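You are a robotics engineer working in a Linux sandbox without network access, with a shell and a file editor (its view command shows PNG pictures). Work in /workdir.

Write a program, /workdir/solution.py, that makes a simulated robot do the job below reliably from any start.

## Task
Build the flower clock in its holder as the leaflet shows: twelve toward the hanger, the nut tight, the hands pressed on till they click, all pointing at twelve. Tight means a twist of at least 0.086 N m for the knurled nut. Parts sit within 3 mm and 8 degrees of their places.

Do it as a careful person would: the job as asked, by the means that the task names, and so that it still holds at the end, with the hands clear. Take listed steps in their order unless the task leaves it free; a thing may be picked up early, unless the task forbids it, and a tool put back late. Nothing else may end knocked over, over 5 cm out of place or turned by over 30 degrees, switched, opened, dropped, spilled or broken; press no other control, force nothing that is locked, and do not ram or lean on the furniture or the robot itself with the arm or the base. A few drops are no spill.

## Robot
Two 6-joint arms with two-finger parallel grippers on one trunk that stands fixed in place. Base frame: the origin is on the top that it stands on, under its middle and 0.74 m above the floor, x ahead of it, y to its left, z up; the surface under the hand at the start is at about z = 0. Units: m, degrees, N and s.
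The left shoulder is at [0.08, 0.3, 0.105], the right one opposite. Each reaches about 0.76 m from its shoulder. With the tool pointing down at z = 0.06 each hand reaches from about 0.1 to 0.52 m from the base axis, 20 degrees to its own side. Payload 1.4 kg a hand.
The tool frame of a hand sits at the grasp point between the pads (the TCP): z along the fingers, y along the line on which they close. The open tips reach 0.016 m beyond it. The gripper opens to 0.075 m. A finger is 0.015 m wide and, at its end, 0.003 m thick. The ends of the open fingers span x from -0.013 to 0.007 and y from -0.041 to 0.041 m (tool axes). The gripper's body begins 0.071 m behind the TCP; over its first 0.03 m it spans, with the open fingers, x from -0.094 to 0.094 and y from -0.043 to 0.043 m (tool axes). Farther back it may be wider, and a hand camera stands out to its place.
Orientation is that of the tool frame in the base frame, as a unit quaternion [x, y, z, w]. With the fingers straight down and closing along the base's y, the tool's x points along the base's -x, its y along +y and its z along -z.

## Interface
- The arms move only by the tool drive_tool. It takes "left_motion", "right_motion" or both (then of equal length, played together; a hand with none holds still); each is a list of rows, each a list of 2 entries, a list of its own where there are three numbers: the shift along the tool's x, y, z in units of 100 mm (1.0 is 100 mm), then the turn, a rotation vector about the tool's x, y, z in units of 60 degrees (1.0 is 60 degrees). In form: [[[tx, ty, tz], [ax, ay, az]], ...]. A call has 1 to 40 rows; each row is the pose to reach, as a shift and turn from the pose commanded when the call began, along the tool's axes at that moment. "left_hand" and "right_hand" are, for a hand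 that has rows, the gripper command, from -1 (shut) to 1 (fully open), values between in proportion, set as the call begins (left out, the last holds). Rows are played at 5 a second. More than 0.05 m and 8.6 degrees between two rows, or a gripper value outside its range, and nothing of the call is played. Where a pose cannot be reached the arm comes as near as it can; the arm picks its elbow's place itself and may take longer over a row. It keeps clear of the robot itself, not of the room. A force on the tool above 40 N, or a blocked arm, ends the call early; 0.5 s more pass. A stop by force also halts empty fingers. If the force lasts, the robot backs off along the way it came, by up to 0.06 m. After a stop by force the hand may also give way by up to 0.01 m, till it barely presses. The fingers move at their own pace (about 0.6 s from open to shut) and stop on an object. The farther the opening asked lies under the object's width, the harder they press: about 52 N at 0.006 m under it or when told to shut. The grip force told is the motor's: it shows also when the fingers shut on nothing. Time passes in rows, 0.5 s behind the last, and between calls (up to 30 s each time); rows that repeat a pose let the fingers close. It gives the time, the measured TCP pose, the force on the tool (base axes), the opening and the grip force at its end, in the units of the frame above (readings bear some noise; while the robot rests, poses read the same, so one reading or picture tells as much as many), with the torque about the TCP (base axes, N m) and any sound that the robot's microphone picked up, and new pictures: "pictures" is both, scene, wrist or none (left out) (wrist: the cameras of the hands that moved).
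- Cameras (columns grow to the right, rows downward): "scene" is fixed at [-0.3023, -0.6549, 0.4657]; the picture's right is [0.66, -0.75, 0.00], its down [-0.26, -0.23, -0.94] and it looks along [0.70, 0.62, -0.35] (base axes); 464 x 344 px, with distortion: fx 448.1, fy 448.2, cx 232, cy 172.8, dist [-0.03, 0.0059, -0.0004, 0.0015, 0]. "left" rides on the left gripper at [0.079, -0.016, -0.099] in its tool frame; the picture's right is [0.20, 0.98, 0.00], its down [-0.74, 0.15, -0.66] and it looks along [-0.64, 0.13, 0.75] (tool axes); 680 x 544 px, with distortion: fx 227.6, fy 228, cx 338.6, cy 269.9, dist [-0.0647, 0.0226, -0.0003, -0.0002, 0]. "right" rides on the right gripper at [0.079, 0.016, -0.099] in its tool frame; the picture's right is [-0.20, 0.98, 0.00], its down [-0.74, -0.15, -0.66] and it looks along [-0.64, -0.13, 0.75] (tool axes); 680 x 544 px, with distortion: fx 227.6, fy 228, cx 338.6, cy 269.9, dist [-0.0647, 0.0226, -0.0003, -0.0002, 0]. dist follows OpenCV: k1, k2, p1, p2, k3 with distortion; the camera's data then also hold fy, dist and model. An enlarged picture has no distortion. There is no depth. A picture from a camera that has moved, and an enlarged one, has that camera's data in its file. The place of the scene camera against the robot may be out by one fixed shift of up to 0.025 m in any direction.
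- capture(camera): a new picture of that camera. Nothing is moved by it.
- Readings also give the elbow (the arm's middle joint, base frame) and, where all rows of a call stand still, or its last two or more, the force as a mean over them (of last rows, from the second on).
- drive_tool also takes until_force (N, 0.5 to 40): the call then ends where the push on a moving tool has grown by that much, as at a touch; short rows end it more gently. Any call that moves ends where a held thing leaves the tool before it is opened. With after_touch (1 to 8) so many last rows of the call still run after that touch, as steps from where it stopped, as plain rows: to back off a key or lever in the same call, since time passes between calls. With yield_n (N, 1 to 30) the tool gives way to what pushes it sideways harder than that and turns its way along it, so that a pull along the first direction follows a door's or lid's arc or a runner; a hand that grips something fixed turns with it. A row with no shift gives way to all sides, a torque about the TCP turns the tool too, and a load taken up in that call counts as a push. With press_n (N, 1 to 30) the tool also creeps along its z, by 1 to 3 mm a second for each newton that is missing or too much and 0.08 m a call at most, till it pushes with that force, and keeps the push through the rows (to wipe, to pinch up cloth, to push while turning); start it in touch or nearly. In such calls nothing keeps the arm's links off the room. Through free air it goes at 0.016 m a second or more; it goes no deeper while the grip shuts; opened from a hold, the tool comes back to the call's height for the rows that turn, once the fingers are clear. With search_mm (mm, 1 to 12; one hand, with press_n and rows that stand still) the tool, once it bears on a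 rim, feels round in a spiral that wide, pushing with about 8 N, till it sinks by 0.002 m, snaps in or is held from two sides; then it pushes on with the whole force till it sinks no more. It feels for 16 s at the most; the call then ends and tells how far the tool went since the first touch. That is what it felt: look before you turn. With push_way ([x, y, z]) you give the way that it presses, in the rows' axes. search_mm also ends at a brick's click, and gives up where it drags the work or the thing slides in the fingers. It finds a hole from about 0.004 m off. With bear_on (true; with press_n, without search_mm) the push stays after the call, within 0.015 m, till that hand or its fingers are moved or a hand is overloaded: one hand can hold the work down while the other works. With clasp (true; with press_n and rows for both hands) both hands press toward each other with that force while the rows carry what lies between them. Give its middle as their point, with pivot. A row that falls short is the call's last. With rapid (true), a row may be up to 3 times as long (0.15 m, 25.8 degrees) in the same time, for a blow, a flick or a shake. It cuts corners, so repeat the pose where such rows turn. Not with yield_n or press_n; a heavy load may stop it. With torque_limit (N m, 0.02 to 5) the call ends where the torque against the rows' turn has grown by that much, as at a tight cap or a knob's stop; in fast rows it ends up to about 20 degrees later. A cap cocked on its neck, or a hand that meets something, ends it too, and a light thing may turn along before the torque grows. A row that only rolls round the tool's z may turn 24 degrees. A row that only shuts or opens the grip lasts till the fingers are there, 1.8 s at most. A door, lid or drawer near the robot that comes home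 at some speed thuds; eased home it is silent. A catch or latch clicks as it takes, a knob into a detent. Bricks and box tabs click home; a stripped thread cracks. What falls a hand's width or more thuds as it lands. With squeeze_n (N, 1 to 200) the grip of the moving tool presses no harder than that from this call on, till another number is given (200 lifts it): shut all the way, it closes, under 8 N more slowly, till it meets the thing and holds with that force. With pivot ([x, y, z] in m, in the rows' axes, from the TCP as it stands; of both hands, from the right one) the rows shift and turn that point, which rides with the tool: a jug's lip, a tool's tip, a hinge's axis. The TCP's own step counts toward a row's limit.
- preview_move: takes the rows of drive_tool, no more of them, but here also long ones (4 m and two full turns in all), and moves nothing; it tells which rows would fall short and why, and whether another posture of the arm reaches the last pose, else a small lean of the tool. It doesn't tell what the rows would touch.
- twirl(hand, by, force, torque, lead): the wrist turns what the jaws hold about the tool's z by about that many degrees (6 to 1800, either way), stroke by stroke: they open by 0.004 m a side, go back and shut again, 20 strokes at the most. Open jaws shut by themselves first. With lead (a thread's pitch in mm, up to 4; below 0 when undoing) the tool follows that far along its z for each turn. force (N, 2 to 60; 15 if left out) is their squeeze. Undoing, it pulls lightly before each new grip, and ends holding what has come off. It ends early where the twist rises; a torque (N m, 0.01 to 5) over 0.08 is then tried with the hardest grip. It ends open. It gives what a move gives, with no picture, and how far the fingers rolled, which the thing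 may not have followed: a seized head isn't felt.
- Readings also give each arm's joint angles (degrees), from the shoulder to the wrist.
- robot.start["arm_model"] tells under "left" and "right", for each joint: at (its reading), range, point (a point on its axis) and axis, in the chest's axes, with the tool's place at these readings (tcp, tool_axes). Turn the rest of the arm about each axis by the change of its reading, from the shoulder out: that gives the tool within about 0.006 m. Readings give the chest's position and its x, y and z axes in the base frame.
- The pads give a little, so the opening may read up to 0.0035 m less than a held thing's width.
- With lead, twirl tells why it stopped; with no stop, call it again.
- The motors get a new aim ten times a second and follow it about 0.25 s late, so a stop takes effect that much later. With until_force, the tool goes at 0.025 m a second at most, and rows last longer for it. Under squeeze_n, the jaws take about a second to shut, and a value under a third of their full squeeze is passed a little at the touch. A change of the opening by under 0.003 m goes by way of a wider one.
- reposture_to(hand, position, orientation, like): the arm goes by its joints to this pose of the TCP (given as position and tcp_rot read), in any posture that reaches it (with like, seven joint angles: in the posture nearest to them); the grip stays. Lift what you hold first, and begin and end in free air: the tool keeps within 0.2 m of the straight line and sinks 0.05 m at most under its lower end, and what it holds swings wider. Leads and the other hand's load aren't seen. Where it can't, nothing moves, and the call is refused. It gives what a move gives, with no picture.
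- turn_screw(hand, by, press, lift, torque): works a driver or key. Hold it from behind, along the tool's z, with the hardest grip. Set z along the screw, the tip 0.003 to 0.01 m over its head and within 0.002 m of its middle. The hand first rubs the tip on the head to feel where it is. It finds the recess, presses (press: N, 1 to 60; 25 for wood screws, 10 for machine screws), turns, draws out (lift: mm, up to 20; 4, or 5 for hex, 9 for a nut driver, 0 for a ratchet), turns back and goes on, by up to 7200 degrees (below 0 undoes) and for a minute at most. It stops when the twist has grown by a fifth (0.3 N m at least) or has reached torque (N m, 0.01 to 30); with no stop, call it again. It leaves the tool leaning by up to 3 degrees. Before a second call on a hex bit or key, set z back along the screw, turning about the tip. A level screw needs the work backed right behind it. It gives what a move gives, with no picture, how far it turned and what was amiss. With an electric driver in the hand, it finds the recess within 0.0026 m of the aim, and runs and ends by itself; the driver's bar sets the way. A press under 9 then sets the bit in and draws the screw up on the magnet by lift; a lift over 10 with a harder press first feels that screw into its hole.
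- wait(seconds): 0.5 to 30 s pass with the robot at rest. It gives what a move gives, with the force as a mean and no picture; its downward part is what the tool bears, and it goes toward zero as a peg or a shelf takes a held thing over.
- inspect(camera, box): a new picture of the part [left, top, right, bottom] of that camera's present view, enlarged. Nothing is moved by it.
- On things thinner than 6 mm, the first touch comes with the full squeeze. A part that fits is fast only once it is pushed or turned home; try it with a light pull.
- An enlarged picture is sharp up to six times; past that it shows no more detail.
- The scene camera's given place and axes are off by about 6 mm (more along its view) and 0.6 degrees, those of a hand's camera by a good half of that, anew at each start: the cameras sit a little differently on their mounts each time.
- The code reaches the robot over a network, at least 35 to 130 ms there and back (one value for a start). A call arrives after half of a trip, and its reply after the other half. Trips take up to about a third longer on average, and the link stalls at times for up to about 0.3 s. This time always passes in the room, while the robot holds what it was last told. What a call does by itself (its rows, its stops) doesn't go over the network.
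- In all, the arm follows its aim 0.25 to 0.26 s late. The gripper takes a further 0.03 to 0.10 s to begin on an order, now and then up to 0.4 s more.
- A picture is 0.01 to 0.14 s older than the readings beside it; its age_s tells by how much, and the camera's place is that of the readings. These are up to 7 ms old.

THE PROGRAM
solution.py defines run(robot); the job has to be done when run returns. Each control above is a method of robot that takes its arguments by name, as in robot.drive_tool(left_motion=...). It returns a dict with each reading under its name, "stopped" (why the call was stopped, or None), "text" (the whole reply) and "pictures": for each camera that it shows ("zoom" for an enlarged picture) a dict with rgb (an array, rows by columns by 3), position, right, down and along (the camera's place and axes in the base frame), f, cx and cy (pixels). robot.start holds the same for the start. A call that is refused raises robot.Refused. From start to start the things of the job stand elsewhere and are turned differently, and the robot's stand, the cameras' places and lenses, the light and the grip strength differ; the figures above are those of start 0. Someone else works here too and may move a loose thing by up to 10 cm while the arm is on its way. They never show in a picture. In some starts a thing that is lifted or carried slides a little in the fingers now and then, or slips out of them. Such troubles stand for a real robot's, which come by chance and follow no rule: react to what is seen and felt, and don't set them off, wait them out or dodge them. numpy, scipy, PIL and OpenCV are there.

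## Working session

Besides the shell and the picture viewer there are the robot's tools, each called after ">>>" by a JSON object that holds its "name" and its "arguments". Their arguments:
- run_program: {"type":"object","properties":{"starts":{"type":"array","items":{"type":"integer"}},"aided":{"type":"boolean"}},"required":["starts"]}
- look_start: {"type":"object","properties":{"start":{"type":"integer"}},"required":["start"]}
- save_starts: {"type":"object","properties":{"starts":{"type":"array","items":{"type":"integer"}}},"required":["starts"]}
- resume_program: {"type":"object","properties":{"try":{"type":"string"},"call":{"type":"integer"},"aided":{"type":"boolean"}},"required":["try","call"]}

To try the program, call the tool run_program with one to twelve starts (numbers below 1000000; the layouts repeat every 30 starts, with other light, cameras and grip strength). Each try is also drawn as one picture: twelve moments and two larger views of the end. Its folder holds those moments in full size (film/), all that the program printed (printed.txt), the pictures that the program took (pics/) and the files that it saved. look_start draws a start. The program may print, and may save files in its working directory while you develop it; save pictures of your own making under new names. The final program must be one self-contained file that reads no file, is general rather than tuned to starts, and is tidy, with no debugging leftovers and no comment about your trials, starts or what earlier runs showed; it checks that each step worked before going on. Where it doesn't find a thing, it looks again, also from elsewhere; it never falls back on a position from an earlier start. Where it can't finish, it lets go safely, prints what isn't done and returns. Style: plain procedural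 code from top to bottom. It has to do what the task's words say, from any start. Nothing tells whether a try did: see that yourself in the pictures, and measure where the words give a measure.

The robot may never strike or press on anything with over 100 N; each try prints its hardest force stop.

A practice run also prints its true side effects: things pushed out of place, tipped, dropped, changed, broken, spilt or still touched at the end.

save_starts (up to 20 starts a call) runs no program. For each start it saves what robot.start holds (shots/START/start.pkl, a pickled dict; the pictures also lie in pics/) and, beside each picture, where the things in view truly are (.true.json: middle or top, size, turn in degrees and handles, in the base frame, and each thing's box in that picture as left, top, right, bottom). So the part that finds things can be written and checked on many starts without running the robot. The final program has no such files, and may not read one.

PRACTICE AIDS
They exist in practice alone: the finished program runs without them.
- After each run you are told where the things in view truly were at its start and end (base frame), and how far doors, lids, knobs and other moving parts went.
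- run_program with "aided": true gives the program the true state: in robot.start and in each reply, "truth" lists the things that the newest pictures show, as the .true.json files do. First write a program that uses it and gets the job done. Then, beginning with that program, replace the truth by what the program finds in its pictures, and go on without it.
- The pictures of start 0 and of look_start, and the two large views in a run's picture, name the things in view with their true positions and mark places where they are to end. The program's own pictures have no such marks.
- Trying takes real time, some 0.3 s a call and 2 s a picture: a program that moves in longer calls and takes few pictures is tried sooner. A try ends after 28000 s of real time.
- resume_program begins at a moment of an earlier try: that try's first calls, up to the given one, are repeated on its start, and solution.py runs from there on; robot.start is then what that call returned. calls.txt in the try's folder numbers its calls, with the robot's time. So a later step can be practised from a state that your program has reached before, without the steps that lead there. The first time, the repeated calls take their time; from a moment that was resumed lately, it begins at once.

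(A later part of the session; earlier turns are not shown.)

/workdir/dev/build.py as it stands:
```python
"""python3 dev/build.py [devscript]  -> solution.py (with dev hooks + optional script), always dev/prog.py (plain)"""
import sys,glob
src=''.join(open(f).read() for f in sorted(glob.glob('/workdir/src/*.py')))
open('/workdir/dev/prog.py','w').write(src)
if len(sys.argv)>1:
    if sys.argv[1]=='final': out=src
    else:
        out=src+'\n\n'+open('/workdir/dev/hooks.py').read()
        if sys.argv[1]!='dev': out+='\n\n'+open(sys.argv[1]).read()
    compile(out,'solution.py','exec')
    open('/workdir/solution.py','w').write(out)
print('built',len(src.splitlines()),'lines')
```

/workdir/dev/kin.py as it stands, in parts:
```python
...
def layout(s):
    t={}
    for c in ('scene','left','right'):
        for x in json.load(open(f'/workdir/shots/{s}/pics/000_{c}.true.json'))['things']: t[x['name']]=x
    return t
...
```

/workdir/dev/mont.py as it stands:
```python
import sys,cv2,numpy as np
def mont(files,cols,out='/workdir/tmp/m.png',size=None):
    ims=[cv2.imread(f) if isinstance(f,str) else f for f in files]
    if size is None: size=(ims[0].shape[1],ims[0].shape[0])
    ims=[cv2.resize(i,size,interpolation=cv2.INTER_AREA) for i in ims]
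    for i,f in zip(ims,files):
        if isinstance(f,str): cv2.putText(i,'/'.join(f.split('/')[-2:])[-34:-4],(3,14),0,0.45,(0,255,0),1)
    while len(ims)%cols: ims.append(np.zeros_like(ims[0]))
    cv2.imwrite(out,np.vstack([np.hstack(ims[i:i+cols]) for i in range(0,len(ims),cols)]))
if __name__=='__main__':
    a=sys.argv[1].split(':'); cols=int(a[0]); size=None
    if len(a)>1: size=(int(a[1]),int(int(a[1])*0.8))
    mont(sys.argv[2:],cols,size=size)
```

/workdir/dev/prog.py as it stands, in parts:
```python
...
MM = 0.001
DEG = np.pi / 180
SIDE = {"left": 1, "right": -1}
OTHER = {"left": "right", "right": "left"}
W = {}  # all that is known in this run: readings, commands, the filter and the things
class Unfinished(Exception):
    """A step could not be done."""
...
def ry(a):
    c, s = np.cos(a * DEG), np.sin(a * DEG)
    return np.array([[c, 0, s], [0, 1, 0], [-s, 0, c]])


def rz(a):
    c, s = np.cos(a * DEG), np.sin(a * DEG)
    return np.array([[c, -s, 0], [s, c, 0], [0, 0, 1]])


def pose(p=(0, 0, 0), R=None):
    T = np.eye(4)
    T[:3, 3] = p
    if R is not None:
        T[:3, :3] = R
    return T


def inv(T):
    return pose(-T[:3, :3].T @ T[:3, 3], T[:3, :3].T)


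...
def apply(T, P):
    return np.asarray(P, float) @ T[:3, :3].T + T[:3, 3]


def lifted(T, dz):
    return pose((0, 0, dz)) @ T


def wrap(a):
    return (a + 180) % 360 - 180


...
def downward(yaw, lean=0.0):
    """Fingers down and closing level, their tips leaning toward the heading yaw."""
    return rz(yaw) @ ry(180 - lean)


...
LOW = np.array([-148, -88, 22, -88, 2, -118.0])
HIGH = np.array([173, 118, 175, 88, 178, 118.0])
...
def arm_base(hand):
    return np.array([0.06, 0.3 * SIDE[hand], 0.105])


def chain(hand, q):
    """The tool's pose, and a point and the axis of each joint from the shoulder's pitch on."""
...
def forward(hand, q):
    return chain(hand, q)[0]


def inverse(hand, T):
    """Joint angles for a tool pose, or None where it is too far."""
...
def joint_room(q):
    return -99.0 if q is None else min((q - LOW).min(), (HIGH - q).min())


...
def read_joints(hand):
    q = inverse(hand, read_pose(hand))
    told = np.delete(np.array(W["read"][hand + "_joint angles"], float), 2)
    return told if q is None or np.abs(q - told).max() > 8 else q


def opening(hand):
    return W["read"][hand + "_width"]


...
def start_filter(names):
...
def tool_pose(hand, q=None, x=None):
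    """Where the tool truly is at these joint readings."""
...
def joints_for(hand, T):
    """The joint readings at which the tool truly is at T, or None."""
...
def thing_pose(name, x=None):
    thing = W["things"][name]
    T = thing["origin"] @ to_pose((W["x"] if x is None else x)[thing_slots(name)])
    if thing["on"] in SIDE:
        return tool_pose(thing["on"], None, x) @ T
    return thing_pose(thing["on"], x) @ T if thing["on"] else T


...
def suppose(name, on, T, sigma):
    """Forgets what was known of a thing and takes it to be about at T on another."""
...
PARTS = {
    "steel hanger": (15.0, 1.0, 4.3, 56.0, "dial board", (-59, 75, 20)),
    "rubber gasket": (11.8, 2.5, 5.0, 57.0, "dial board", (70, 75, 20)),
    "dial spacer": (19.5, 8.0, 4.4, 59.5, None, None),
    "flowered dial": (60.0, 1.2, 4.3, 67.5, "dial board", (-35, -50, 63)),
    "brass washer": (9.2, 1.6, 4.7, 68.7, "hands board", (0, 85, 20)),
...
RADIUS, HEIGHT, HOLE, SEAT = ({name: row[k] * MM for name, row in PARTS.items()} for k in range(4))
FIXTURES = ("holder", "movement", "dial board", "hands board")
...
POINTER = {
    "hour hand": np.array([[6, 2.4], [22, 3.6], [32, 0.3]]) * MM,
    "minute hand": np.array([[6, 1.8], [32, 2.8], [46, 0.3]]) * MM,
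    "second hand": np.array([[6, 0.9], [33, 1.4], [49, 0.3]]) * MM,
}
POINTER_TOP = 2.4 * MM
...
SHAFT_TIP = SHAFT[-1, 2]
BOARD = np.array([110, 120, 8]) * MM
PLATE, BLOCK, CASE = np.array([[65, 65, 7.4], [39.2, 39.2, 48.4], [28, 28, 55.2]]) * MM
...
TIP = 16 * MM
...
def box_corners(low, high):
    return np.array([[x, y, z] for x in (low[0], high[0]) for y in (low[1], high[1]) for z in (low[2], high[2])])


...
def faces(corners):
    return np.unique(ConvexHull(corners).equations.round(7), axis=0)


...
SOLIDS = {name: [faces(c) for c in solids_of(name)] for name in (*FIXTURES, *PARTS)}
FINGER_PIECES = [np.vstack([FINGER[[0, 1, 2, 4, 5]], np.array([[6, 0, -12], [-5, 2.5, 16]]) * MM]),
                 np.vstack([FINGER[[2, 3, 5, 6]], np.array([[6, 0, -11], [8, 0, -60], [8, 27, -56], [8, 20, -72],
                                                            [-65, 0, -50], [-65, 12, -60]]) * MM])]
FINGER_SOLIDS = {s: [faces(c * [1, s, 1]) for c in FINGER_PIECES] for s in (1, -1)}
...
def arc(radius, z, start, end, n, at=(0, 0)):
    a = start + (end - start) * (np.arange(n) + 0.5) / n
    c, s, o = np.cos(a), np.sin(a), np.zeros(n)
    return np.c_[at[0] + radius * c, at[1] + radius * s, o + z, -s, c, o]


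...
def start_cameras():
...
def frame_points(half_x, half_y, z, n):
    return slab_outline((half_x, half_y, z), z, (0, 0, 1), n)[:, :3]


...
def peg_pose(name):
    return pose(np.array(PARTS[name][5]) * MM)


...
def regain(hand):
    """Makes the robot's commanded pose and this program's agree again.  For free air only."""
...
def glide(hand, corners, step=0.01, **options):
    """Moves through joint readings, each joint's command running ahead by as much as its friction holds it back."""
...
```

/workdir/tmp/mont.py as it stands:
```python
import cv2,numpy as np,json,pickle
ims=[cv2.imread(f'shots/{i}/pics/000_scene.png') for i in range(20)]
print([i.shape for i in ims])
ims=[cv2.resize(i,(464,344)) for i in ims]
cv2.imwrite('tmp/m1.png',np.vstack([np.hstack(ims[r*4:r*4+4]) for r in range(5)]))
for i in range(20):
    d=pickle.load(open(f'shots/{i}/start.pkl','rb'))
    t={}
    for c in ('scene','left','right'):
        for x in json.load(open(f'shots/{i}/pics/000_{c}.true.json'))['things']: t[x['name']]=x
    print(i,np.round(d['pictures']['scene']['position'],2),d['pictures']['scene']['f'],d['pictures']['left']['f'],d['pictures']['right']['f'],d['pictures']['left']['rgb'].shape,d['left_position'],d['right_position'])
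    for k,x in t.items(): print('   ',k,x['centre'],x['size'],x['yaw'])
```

View /workdir/tmp/m.png

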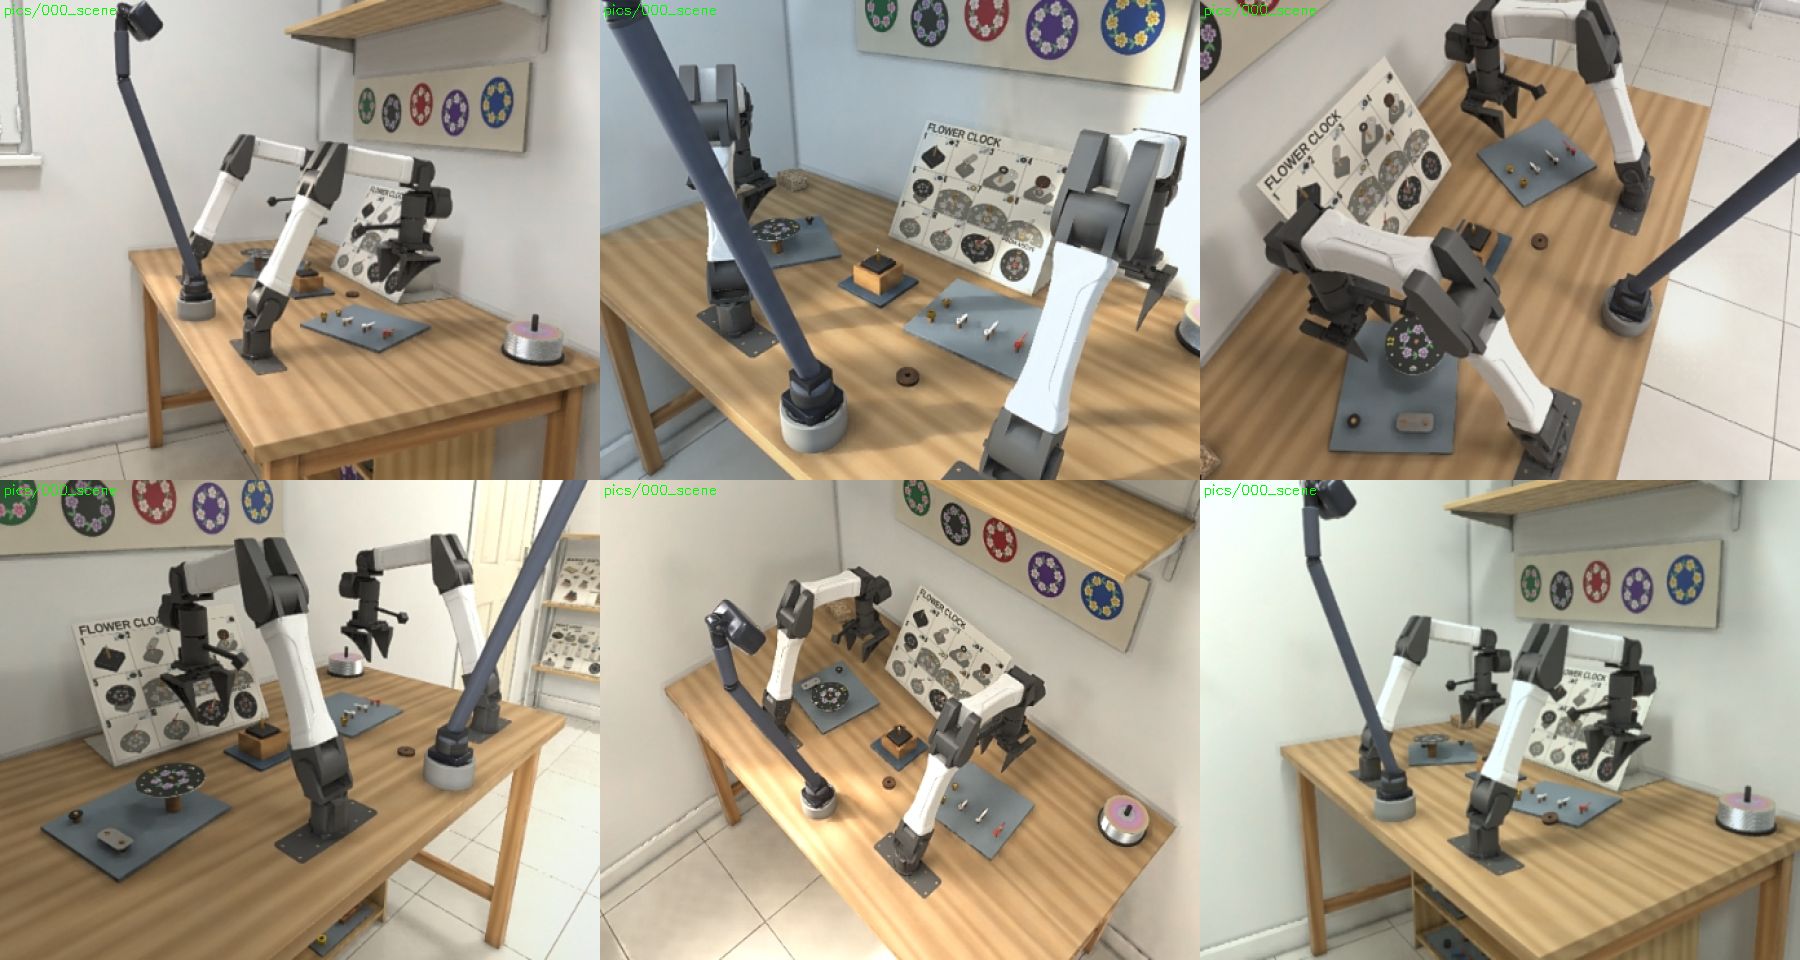

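```bash
cd /workdir; cat > tmp/t.py <<'E'
import sys; sys.path.insert(0,'/workdir/dev')
from kin import layout
t=layout(3)
for n in t: print(n,t[n]['centre'],t[n]['size'],t[n]['yaw'])
print(set(n for s in range(20) for n in layout(s)))
E
python3 tmp/t.py; rm -f tmp/m.png; python3 dev/mont.py 2 shots/3/pics/000_right.png runs/007_start3/pics/003_right.png
```

```text
steel hanger [0.364, 0.446, 0.021] [0.03, 0.066, 0.001] -127.0
rubber gasket [0.453, 0.379, 0.021] [0.024, 0.023, 0.002] -127.0
dial spacer [0.462, -0.002, 0.004] [0.04, 0.038, 0.008] 97.0
flowered dial [0.294, 0.343, 0.064] [0.12, 0.12, 0.001] -127.0
brass washer [0.332, -0.166, 0.021] [0.019, 0.018, 0.002] -67.0
knurled nut [0.276, -0.189, 0.024] [0.019, 0.018, 0.008] -67.0
hour hand [0.324, -0.229, 0.023] [0.012, 0.039, 0.005] -67.0
minute hand [0.354, -0.281, 0.023] [0.012, 0.053, 0.005] -67.0
second hand [0.379, -0.336, 0.023] [0.012, 0.056, 0.006] -67.0
hands board [0.365, -0.244, 0.012] [0.24, 0.22, 0.024] -67.0
dial board [0.352, 0.362, 0.034] [0.24, 0.22, 0.067] -127.0
clock movement [0.355, 0.09, 0.067] [0.056, 0.056, 0.054] -90.0
clock holder [0.355, 0.09, 0.024] [0.13, 0.13, 0.048] -90.0
clock leaflet [0.632, 0.084, 0.133] [0.42, 0.193, 0.265] -91.0
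cd spindle [0.625, -0.53, 0.043] [0.132, 0.132, 0.085] 90.0
disc board [0.485, -0.225, -0.281] [0.26, 0.32, 0.028] -90.0
{'knurled nut', 'cork block', 'flowered dial', 'disc board', 'clock holder', 'second hand', 'hour hand', 'clock leaflet', 'dial spacer', 'hands board', 'cd spindle', 'rubber gasket', 'clock movement', 'brass washer', 'minute hand', 'steel hanger', 'dial board'}
```

View /workdir/tmp/m.png

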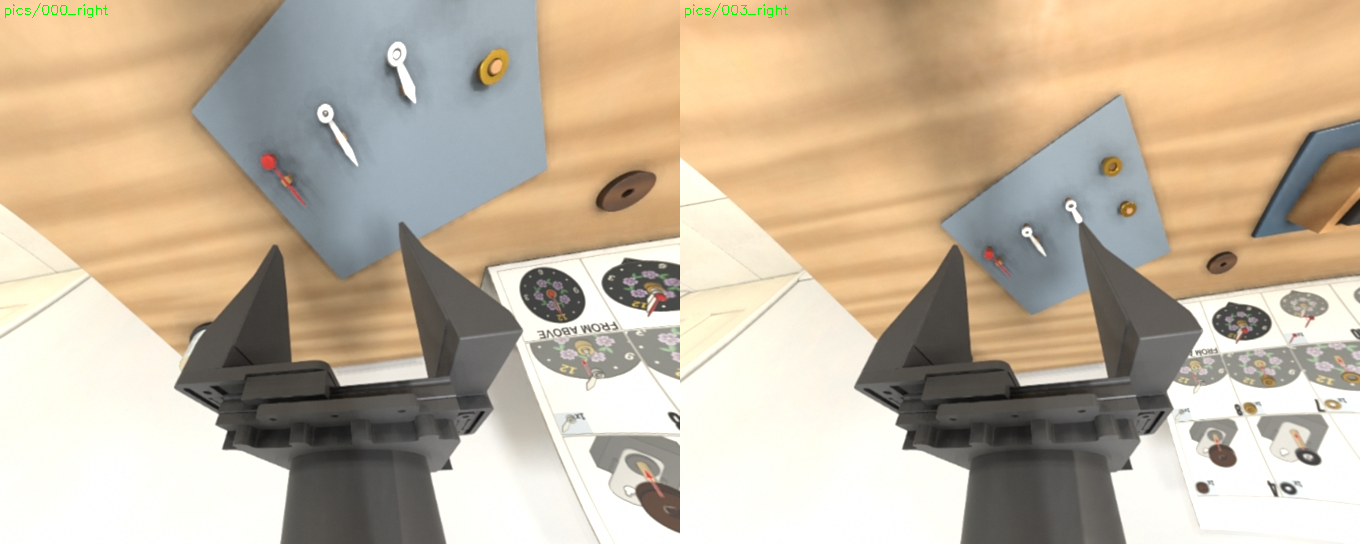

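```bash
cd /workdir; cat > src/e_plan.py <<'E'


# ---------------------------------------------------------------- keeping clear

PALM = [box_corners((-0.094, -0.045, -0.12), (0.01, 0.045, -0.071)), box_corners((-0.08, -0.036, -0.2), (-0.008, 0.036, -0.12)),
        box_corners((-0.01, -0.035, -0.135), (0.1, 0.035, -0.082))]
PALM_SOLIDS = [faces(corners) for corners in PALM]
LEAFLET_GAP, LEAFLET_SLOPE = 0.135, 0.42  # the leaflet leans back from this far behind the holder's middle


def ring_points(radius, z, n, at=(0, 0)):
    return arc(radius, z, 0, 2 * np.pi, n, at)[:, :3]


def surface_points(name):
    """Points spread over a thing, for keeping clear of it."""
    if name == "holder":
        return np.vstack([frame_points(*BLOCK, 8), frame_points(*BLOCK[:2], 0.028, 4), frame_points(*PLATE, 12)])
    if name == "movement":
        return np.vstack([frame_points(*CASE, 5), [[0, 0, z] for z in (0.065, 0.075, 0.085, SHAFT_TIP)]])
    if name in FIXTURES:
        pegs = [(np.array(row[5]) * MM, 0.012 if row[5][2] > 30 else 0.004) for row in PARTS.values() if row[4] == name]
        return np.vstack([frame_points(*BOARD, 22)] + [ring_points(r, z, 6, p[:2]) for p, r in pegs for z in (p[2] / 2 + 0.005, p[2] + 0.004)])
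    if name == "steel hanger":
        return frame_points(0.033, 0.015, HEIGHT[name], 5) + [0.018, 0, 0]
    if name == "flowered dial":
        return np.vstack([ring_points(r, HEIGHT[name], n) for r, n in ((0.06, 36), (0.045, 24), (0.028, 14))])
    pointer = [[x, 0, POINTER_TOP] for x in np.linspace(0.01, POINTER[name][-1, 0], 6)] if name in POINTER else []
    return np.array([*ring_points(RADIUS[name], HEIGHT[name], 12), *pointer])


SURFACE = {name: surface_points(name) for name in (*FIXTURES, *PARTS)}


def balls(points, radius):
    return np.c_[points, np.full(len(points), radius)]


def link_balls(hand, q):
    """Balls that cover an arm: those of its foot and upper arm, and those from the elbow to the wrist."""
    shoulder, elbow, wrist, swivel, _ = (p for p, _ in chain(hand, q)[1])
    foot = arm_base(hand) * [1, 1, 0.3]
    return (balls(np.vstack([foot, np.linspace(shoulder, elbow, 7)]), 0.042),
            balls(np.vstack([np.linspace(elbow, wrist, 7), swivel]), 0.04))


def finger_corners(width):
    return np.vstack([c * [1, s, 1] + [0, s * width / 2, 0] for c in FINGER_PIECES for s in (1, -1)])


def surroundings(hand, skip=(), alone=False):
    """Balls for all that an arm must keep clear of: the trunk, the things and, unless alone, the other arm."""
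    found = [balls([[-0.3 * z, 0, z] for z in np.arange(0.02, 0.5, 0.05)], 0.05)]
    for name, thing in W["things"].items():
        if name not in skip and thing["on"] != hand:
            found.append(balls(apply(thing_pose(name), SURFACE[name]), 0))
    if not alone:
        other = OTHER[hand]
        T = tool_pose(other)
        found += [*link_balls(other, read_joints(other)), balls(apply(T, finger_corners(opening(other))), 0.008),
                  balls(apply(T, [[-0.05, 0, -0.09], [-0.044, 0, -0.15], [0.01, 0, -0.1], [0.07, 0, -0.105]]), 0.055)]
    return np.vstack(found)


def gap_to(solids, points, radii):
    return min(((points @ s[:, :3].T + s[:, 3]).max(1) - radii).min() for s in solids)


def gap_to_room(points, radii=0.0):
    """How far points stay from the table with its boards, and from the leaflet."""
    wall = (thing_pose("holder")[0, 3] if "holder" in W["things"] else 0.3) + LEAFLET_GAP
    behind = (wall + LEAFLET_SLOPE * points[:, 2] - points[:, 0]) * 0.92
    beside = np.abs(points[:, 1] - (thing_pose("holder")[1, 3] if "holder" in W["things"] else 0.05)) - 0.34
    return (points[:, 2] - BOARD[2] - radii).min(), (np.maximum.reduce([behind, beside, points[:, 2] - 0.27]) - radii).min()


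def clearance(hand, q, width, around, T=None):
    """The least gaps around the fingers and around the rest of the arm."""
    T = tool_pose(hand, q) if T is None else T
    upper, lower = link_balls(hand, q)
    local, radii = apply(inv(T), around[:, :3]), around[:, 3]
    fingers = min(gap_to(FINGER_SOLIDS[s], local - [0, s * width / 2, 0], radii) for s in (1, -1))
    fingers = min(fingers, gap_to_room(apply(T, finger_corners(width)))[1])
    links = np.vstack([upper[3:], lower])
    body = min(gap_to(PALM_SOLIDS, local, radii), gap_to(PALM_SOLIDS, apply(inv(T), upper[:, :3]), upper[:, 3]),
               (np.linalg.norm(links[:, None, :3] - around[:, :3], axis=2) - links[:, 3:] - radii).min(),
               *gap_to_room(apply(T, np.vstack(PALM))), *gap_to_room(links[:, :3], links[:, 3]))
    return fingers, body


def comfort(hand, poses, width, around):
    """Below 0 where the tool can't take these poses; 1 and more where there is room to spare."""
    least = 2.0
    for T in poses:
        if joint_room(inverse(hand, T)) < -8:
            return -9.0
    for T in poses:
        q = joints_for(hand, T)
        if joint_room(q) < -2:
            return -9.0
        fingers, body = clearance(hand, q, width, around, T)
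        least = min(least, (joint_room(q) - 1) / 5, (fingers - MM) / (4 * MM), (body - 3 * MM) / (12 * MM))
    return least


def held_by(hand):
    return next((name for name, thing in W["things"].items() if thing["on"] == hand), None)


def way_gap(hand, corners, around):
    """The least gap along a way in joint space, and the lesser of the gaps at its ends."""
    gaps, load = [], held_by(hand)
    inside = inv(tool_pose(hand)) @ thing_pose(load) if load else None
    for a, b in zip(corners, corners[1:]):
        for q in np.linspace(a, b, int(np.abs(b - a).max() / 3) + 2):
            T = tool_pose(hand, q)
            gap = min(*clearance(hand, q, opening(hand), around, T), apply(T, finger_corners(opening(hand)))[:, 2].min() - BOARD[2])
            if load:
                gap = min(gap, gap_to(SOLIDS[load], apply(inv(T @ inside), around[:, :3]), around[:, 3]),
                          *gap_to_room(apply(T @ inside, SURFACE[load])))
            gaps.append(gap)
    return min(gaps), min(gaps[0], gaps[-1])


def raised(hand, q, height):
    """The posture that the shoulder and the elbow alone lift to about this height."""
    q = np.array(q, float)
    while forward(hand, q)[2, 3] < height and q[2] > LOW[2] + 8:
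        near = np.linalg.norm((forward(hand, q)[:3, 3] - arm_base(hand))[:2]) < 0.3
        q += [0, -0.3, -1, 1, 0, 0] if near and q[3] < HIGH[3] - 4 else [0, -1, 0, 0, 0, 0]
    return q


def travel(hand, goal, width=None):
    """Goes to joint readings by the plainest way that keeps clear of everything."""
    if W["astray"][hand]:
        regain(hand)
    start, around = read_joints(hand), surroundings(hand)
    ways = [[start, goal]]
    for height in (0.07, 0.11, 0.15, 0.2, 0.26):
        a, b = raised(hand, start, height), raised(hand, goal, height)
        ways += [[start, a, b, goal], [start, a, np.r_[(a[0] + b[0]) / 2, -10, 95, 50, (a[4:] + b[4:]) / 2], b, goal]]
    rated = []
    for way in ways[:1] + ways[1::2] + ways[2::2]:
        gap, ends = way_gap(hand, way, around)
        rated.append((min(gap - min(ends - 2 * MM, 0.022), 0), -len(rated), way))
        if rated[-1][0] == 0:
            break
    way = max(rated)[2]
    corners = [b for a, b in zip(way, way[1:]) if np.abs(b - a).max() > 0.3] or [goal]
    stopped = glide(hand, corners, 0.03, **({} if width is None else {"width": width}))
    if stopped:
        raise Unfinished(f"the {hand} arm was stopped on its way: {stopped}")


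# ---------------------------------------------------------------- choosing grips

# How far the finger tips reach below a part
DIP = {"steel hanger": 1.0, "rubber gasket": 0.5, "dial spacer": -2.5, "brass washer": 0.8, "knurled nut": -1.5,
       "hour hand": -0.7, "minute hand": -1.0, "second hand": -1.0}
PINCH_RADIUS = 0.054  # where the tool's point is on the dial


def top_grip(name, yaw, lean):
    """The tool in a part's frame as it grips the part from above."""
    R = downward(yaw, lean)
    inward = min(5.2, 1.3 / max(np.tan(abs(lean) * DEG), 1e-3))
    lowest = R @ [np.copysign(5.2 * MM, lean + 0.01), 0, TIP + 0.5 * MM]
    along = np.copysign(inward * MM, lean + 0.01) + (3 * MM if name == "steel hanger" else 0) * -1
    return pose(-lowest - rz(yaw) @ [along, 0, DIP[name] * MM], R)


def side_grip(yaw, tilt, flip):
    """The tool in the dial's frame as it pinches the rim, coming in along the heading yaw."""
    R = rz(yaw) @ ry(90 + tilt) @ rz(90 * flip)
    return pose(rz(yaw) @ [TIP - PINCH_RADIUS, 0, HEIGHT["flowered dial"] / 2] - R[:, 2] * TIP, R)


def seat_pose(name, yaw=0.0, height=None):
    return thing_pose("movement") @ pose((0, 0, SEAT[name] if height is None else height), rz(yaw))


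def placing_comfort(hand, name, grip, yaw, around):
    poses = [seat_pose(name, yaw, z) @ grip for z in (SEAT[name] + 3 * MM, SHAFT_TIP + 0.012)]
    width = 0.01 if name == "flowered dial" else 2 * RADIUS[name] + 0.008
    return comfort(hand, poses, width, around)


def facing_cost(hand, T):
    """Turning the wrist far from its middle costs a little."""
    q = inverse(hand, T)
    return 9.0 if q is None else (q[5] / 110) ** 2


def best_placing(hand, name, grip, yaws):
    around = surroundings(hand, ["movement", *[n for n in PARTS if W["things"].get(n, {}).get("on") == "movement"]], True)
    options = []
    for yaw in yaws:
        room = placing_comfort(hand, name, grip, yaw, around)
        options.append((min(room, 1.2) - 0.3 * facing_cost(hand, seat_pose(name, yaw) @ grip), room, yaw))
    return max(options)


def choose_top_grip(name):
    """The hand and the grip, from above, with which a part is best taken to the clock."""
    T = thing_pose(name)
    is_round = name != "steel hanger" and name not in POINTER
    width = 2 * RADIUS[name] + 0.014
    options = []
    for hand in SIDE:
        around = surroundings(hand, [name], True)
        around = around[(np.linalg.norm(around[:, :2] - T[:2, 3], axis=1) > 0.006) | (around[:, 3] > 0)]
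        for lean in (10, 5, 15, 0, 20, 25, 30, 35, 40, 45, -10):
            if options and max(options)[0] > 1.2 - abs(lean - 10) / 50:
                continue
            picks = []
            for yaw in np.arange(-180, 180, 15) if is_round else (0, -12, 12) if name in POINTER else (0, 180):
                grip = top_grip(name, yaw, lean)
                room = comfort(hand, [T @ grip, lifted(T @ grip, 0.03)], width, around)
                if room > 0:
                    picks.append((min(room, 1.2) - 0.3 * facing_cost(hand, T @ grip) - (0 if is_round else abs(yaw) / 100), yaw))
            for worth, yaw in sorted(picks, reverse=True)[:1 if is_round else 3]:
                grip = top_grip(name, yaw, lean)
                placing, room, _ = best_placing(hand, name, grip, np.arange(-180, 180, 15) if is_round else [0])
                if room > 0:
                    options.append((min(worth, placing) - abs(lean - 10) / 50, hand, yaw, lean))
    return max(options, default=None)


def choose_side_grip():
    """The hand and the pinch with which the dial is best taken to the clock, and how it is turned there."""
    name = "flowered dial"
    T = thing_pose(name)
    options = []
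    for hand in SIDE:
        here = surroundings(hand, [name], True)
        there = surroundings(hand, [name, "dial spacer"], True)
        for tilt in (0, 3, 6, 9, 12):
            for flip in (1, -1):
                picks, puts = {}, {}
                for yaw in range(-180, 180, 6):
                    grip = side_grip(yaw, tilt, flip)
                    picks[yaw] = comfort(hand, [T @ grip, T @ grip @ pose((0, 0, -0.035)), lifted(T @ grip, 0.02)], 0.02, here)
                    puts[yaw] = comfort(hand, [seat_pose(name) @ grip, seat_pose(name) @ grip @ pose((0, 0, -0.03)),
                                               seat_pose(name, 0, SHAFT_TIP + 0.015) @ grip], 0.01, there)
                options += [(min(picks[a], puts[b], 1.0) - tilt / 25 - min(abs(wrap(b - a)), 12) / 60 - abs(wrap(b - a)) / 500,
                             hand, a, tilt, flip, wrap(b - a))
                            for a in picks if picks[a] > 0 for b in puts if puts[b] > 0]
    return max(options, default=None)
E
python3 dev/build.py
cat > dev/offplan.py <<'E'
import sys,pickle,time; sys.path.insert(0,'/workdir/dev')
exec(open('/workdir/dev/prog.py').read())
from kin import layout
np.set_printoptions(precision=1,suppress=True,linewidth=200)
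class R: pass
R.start=pickle.load(open(f'/workdir/shots/0/start.pkl','rb'))
def setup(s):
    t=layout(s); W['robot']=R; W['read']=R.start
    start_filter([*FIXTURES,*PARTS]); start_cameras()
    z=np.zeros(6)
    for n,tn in (('holder','clock holder'),('dial board',)*2,('hands board',)*2):
        suppose(n,None,pose((*t[tn]['centre'][:2],0),rz(t[tn]['yaw']+90)),z)
    suppose('movement','holder',np.eye(4),z)
    for n,row in PARTS.items():
        if row[4]: suppose(n,row[4],peg_pose(n),z)
    suppose('dial spacer',None,pose(np.array(t['dial spacer']['centre'])-[0,0,.004]),z)
if __name__=='__main__':
  for s in map(int,sys.argv[1:]):
    setup(s); out=[]; t0=time.time()
    for n in PARTS:
        if n=='flowered dial':
            o=choose_side_grip(); out.append('DIAL '+(f'{o[1][0]} {o[0]:.2f} y{o[2]} t{o[3]} f{o[4]} tw{o[5]}' if o else 'NONE'))
        else:
            o=choose_top_grip(n); out.append(n.split()[0 if n in POINTER else 1][:3]+' '+(f'{o[1][0]}{o[0]:.1f}/{o[3]}' if o else 'NONE'))
        suppose(n,'movement',pose((0,0,SEAT[n])),np.zeros(6))
    print(s,' | '.join(out),f'{time.time()-t0:.0f}s',flush=True)
E
(python3 dev/offplan.py $(seq 0 9) > tmp/a.txt & python3 dev/offplan.py $(seq 10 19) > tmp/b.txt; wait); cat tmp/a.txt tmp/b.txt
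```

```text
built 1192 lines
0 han l1.1/10 | gas l1.2/10 | spa r1.2/10 | DIAL r 0.88 y6 t3 f-1 tw0 | was r1.2/10 | nut r1.2/10 | hou r1.2/10 | min r1.2/10 | sec r1.2/10 15s
1 han l1.1/10 | gas l1.2/10 | spa r0.9/25 | DIAL r 0.64 y102 t9 f1 tw0 | was r1.2/10 | nut r1.2/10 | hou r1.2/10 | min r1.2/10 | sec r1.2/10 13s
2 han l1.1/10 | gas l1.2/10 | spa l1.2/10 | DIAL r 0.81 y90 t3 f1 tw0 | was r1.1/15 | nut r1.1/15 | hou r1.0/15 | min r1.0/15 | sec r1.0/15 13s
3 han l1.1/10 | gas l1.1/10 | spa r0.9/20 | DIAL r 0.88 y96 t3 f1 tw0 | was r1.0/20 | nut r1.0/20 | hou r0.8/20 | min r0.8/25 | sec r0.8/25 13s
4 han l1.1/10 | gas l1.2/10 | spa r1.2/10 | DIAL r 0.88 y6 t3 f-1 tw0 | was r1.2/10 | nut r1.2/10 | hou r1.2/10 | min r1.2/10 | sec r1.2/10 9s
5 han l1.1/10 | gas l1.2/10 | spa l1.2/10 | DIAL r 0.64 y96 t9 f1 tw0 | was l1.2/10 | nut l1.2/10 | hou l1.1/10 | min l1.0/15 | sec l0.6/30 8s
6 han l1.2/10 | gas l1.2/10 | spa r1.2/10 | DIAL r 0.64 y66 t9 f1 tw0 | was r1.2/10 | nut r1.2/10 | hou r0.8/10 | min r0.9/10 | sec r1.0/10 9s
7 han l1.1/10 | gas l1.2/10 | spa r1.2/10 | DIAL r 0.88 y6 t3 f-1 tw0 | was r1.2/10 | nut r1.2/10 | hou r1.2/10 | min r1.2/10 | sec r1.2/10 9s
8 han l1.1/5 | gas l1.2/10 | spa r1.2/10 | DIAL r 0.29 y54 t12 f1 tw12 | was l1.2/10 | nut l1.2/10 | hou r1.1/10 | min r1.1/10 | sec r1.1/10 10s
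9 han l1.1/10 | gas l1.2/10 | spa l1.2/10 | DIAL r 0.88 y36 t3 f1 tw0 | was l1.2/10 | nut l1.2/10 | hou l1.0/10 | min l0.6/30 | sec r0.2/45 10s
10 han l1.2/10 | gas l1.1/10 | spa r1.2/10 | DIAL r 0.76 y18 t6 f1 tw0 | was r1.2/10 | nut r1.2/10 | hou r1.1/10 | min r0.9/15 | sec NONE 12s
11 han l1.2/10 | gas l1.2/10 | spa l1.2/10 | DIAL r 0.88 y24 t3 f-1 tw0 | was l1.1/15 | nut l1.2/10 | hou r0.8/20 | min r0.8/20 | sec r0.8/20 12s
12 han l0.8/10 | gas l1.2/10 | spa r1.2/10 | DIAL r 0.65 y72 t6 f1 tw6 | was r1.2/10 | nut r1.2/10 | hou r1.1/10 | min r1.1/10 | sec r1.1/10 12s
13 han l1.1/10 | gas l1.2/10 | spa l-0.0/30 | DIAL r 0.52 y84 t12 f1 tw0 | was r1.2/10 | nut l1.2/10 | hou r1.1/10 | min r1.1/10 | sec r0.6/10 12s
14 han l1.1/10 | gas l1.2/10 | spa r1.0/20 | DIAL r 0.65 y84 t6 f1 tw0 | was l1.2/10 | nut l1.2/10 | hou r0.8/20 | min r0.8/25 | sec r0.8/25 10s
15 han l1.0/15 | gas l1.2/10 | spa r0.8/0 | DIAL r 0.76 y78 t6 f1 tw0 | was r1.2/10 | nut r1.2/10 | hou r1.2/10 | min r1.2/10 | sec r1.2/10 10s
16 han l1.2/10 | gas l1.2/10 | spa r1.0/15 | DIAL r 0.64 y0 t9 f-1 tw0 | was l1.2/10 | nut l1.2/10 | hou l1.1/10 | min r0.9/20 | sec r0.7/15 9s
17 han l1.2/10 | gas l1.2/10 | spa r1.0/20 | DIAL r 0.88 y24 t3 f-1 tw0 | was l1.0/20 | nut l1.1/15 | hou r0.8/20 | min r0.8/25 | sec r0.8/25 10s
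18 han l1.2/10 | gas l1.2/10 | spa l1.2/10 | DIAL r 0.88 y24 t3 f-1 tw0 | was l1.0/20 | nut l1.1/15 | hou r0.8/20 | min r0.8/25 | sec r0.8/25 11s
19 han l1.1/10 | gas l1.2/10 | spa l1.2/10 | DIAL r 0.65 y90 t6 f1 tw6 | was r1.2/10 | nut r1.2/10 | hou r1.1/10 | min r1.1/10 | sec r1.1/10 11s
```

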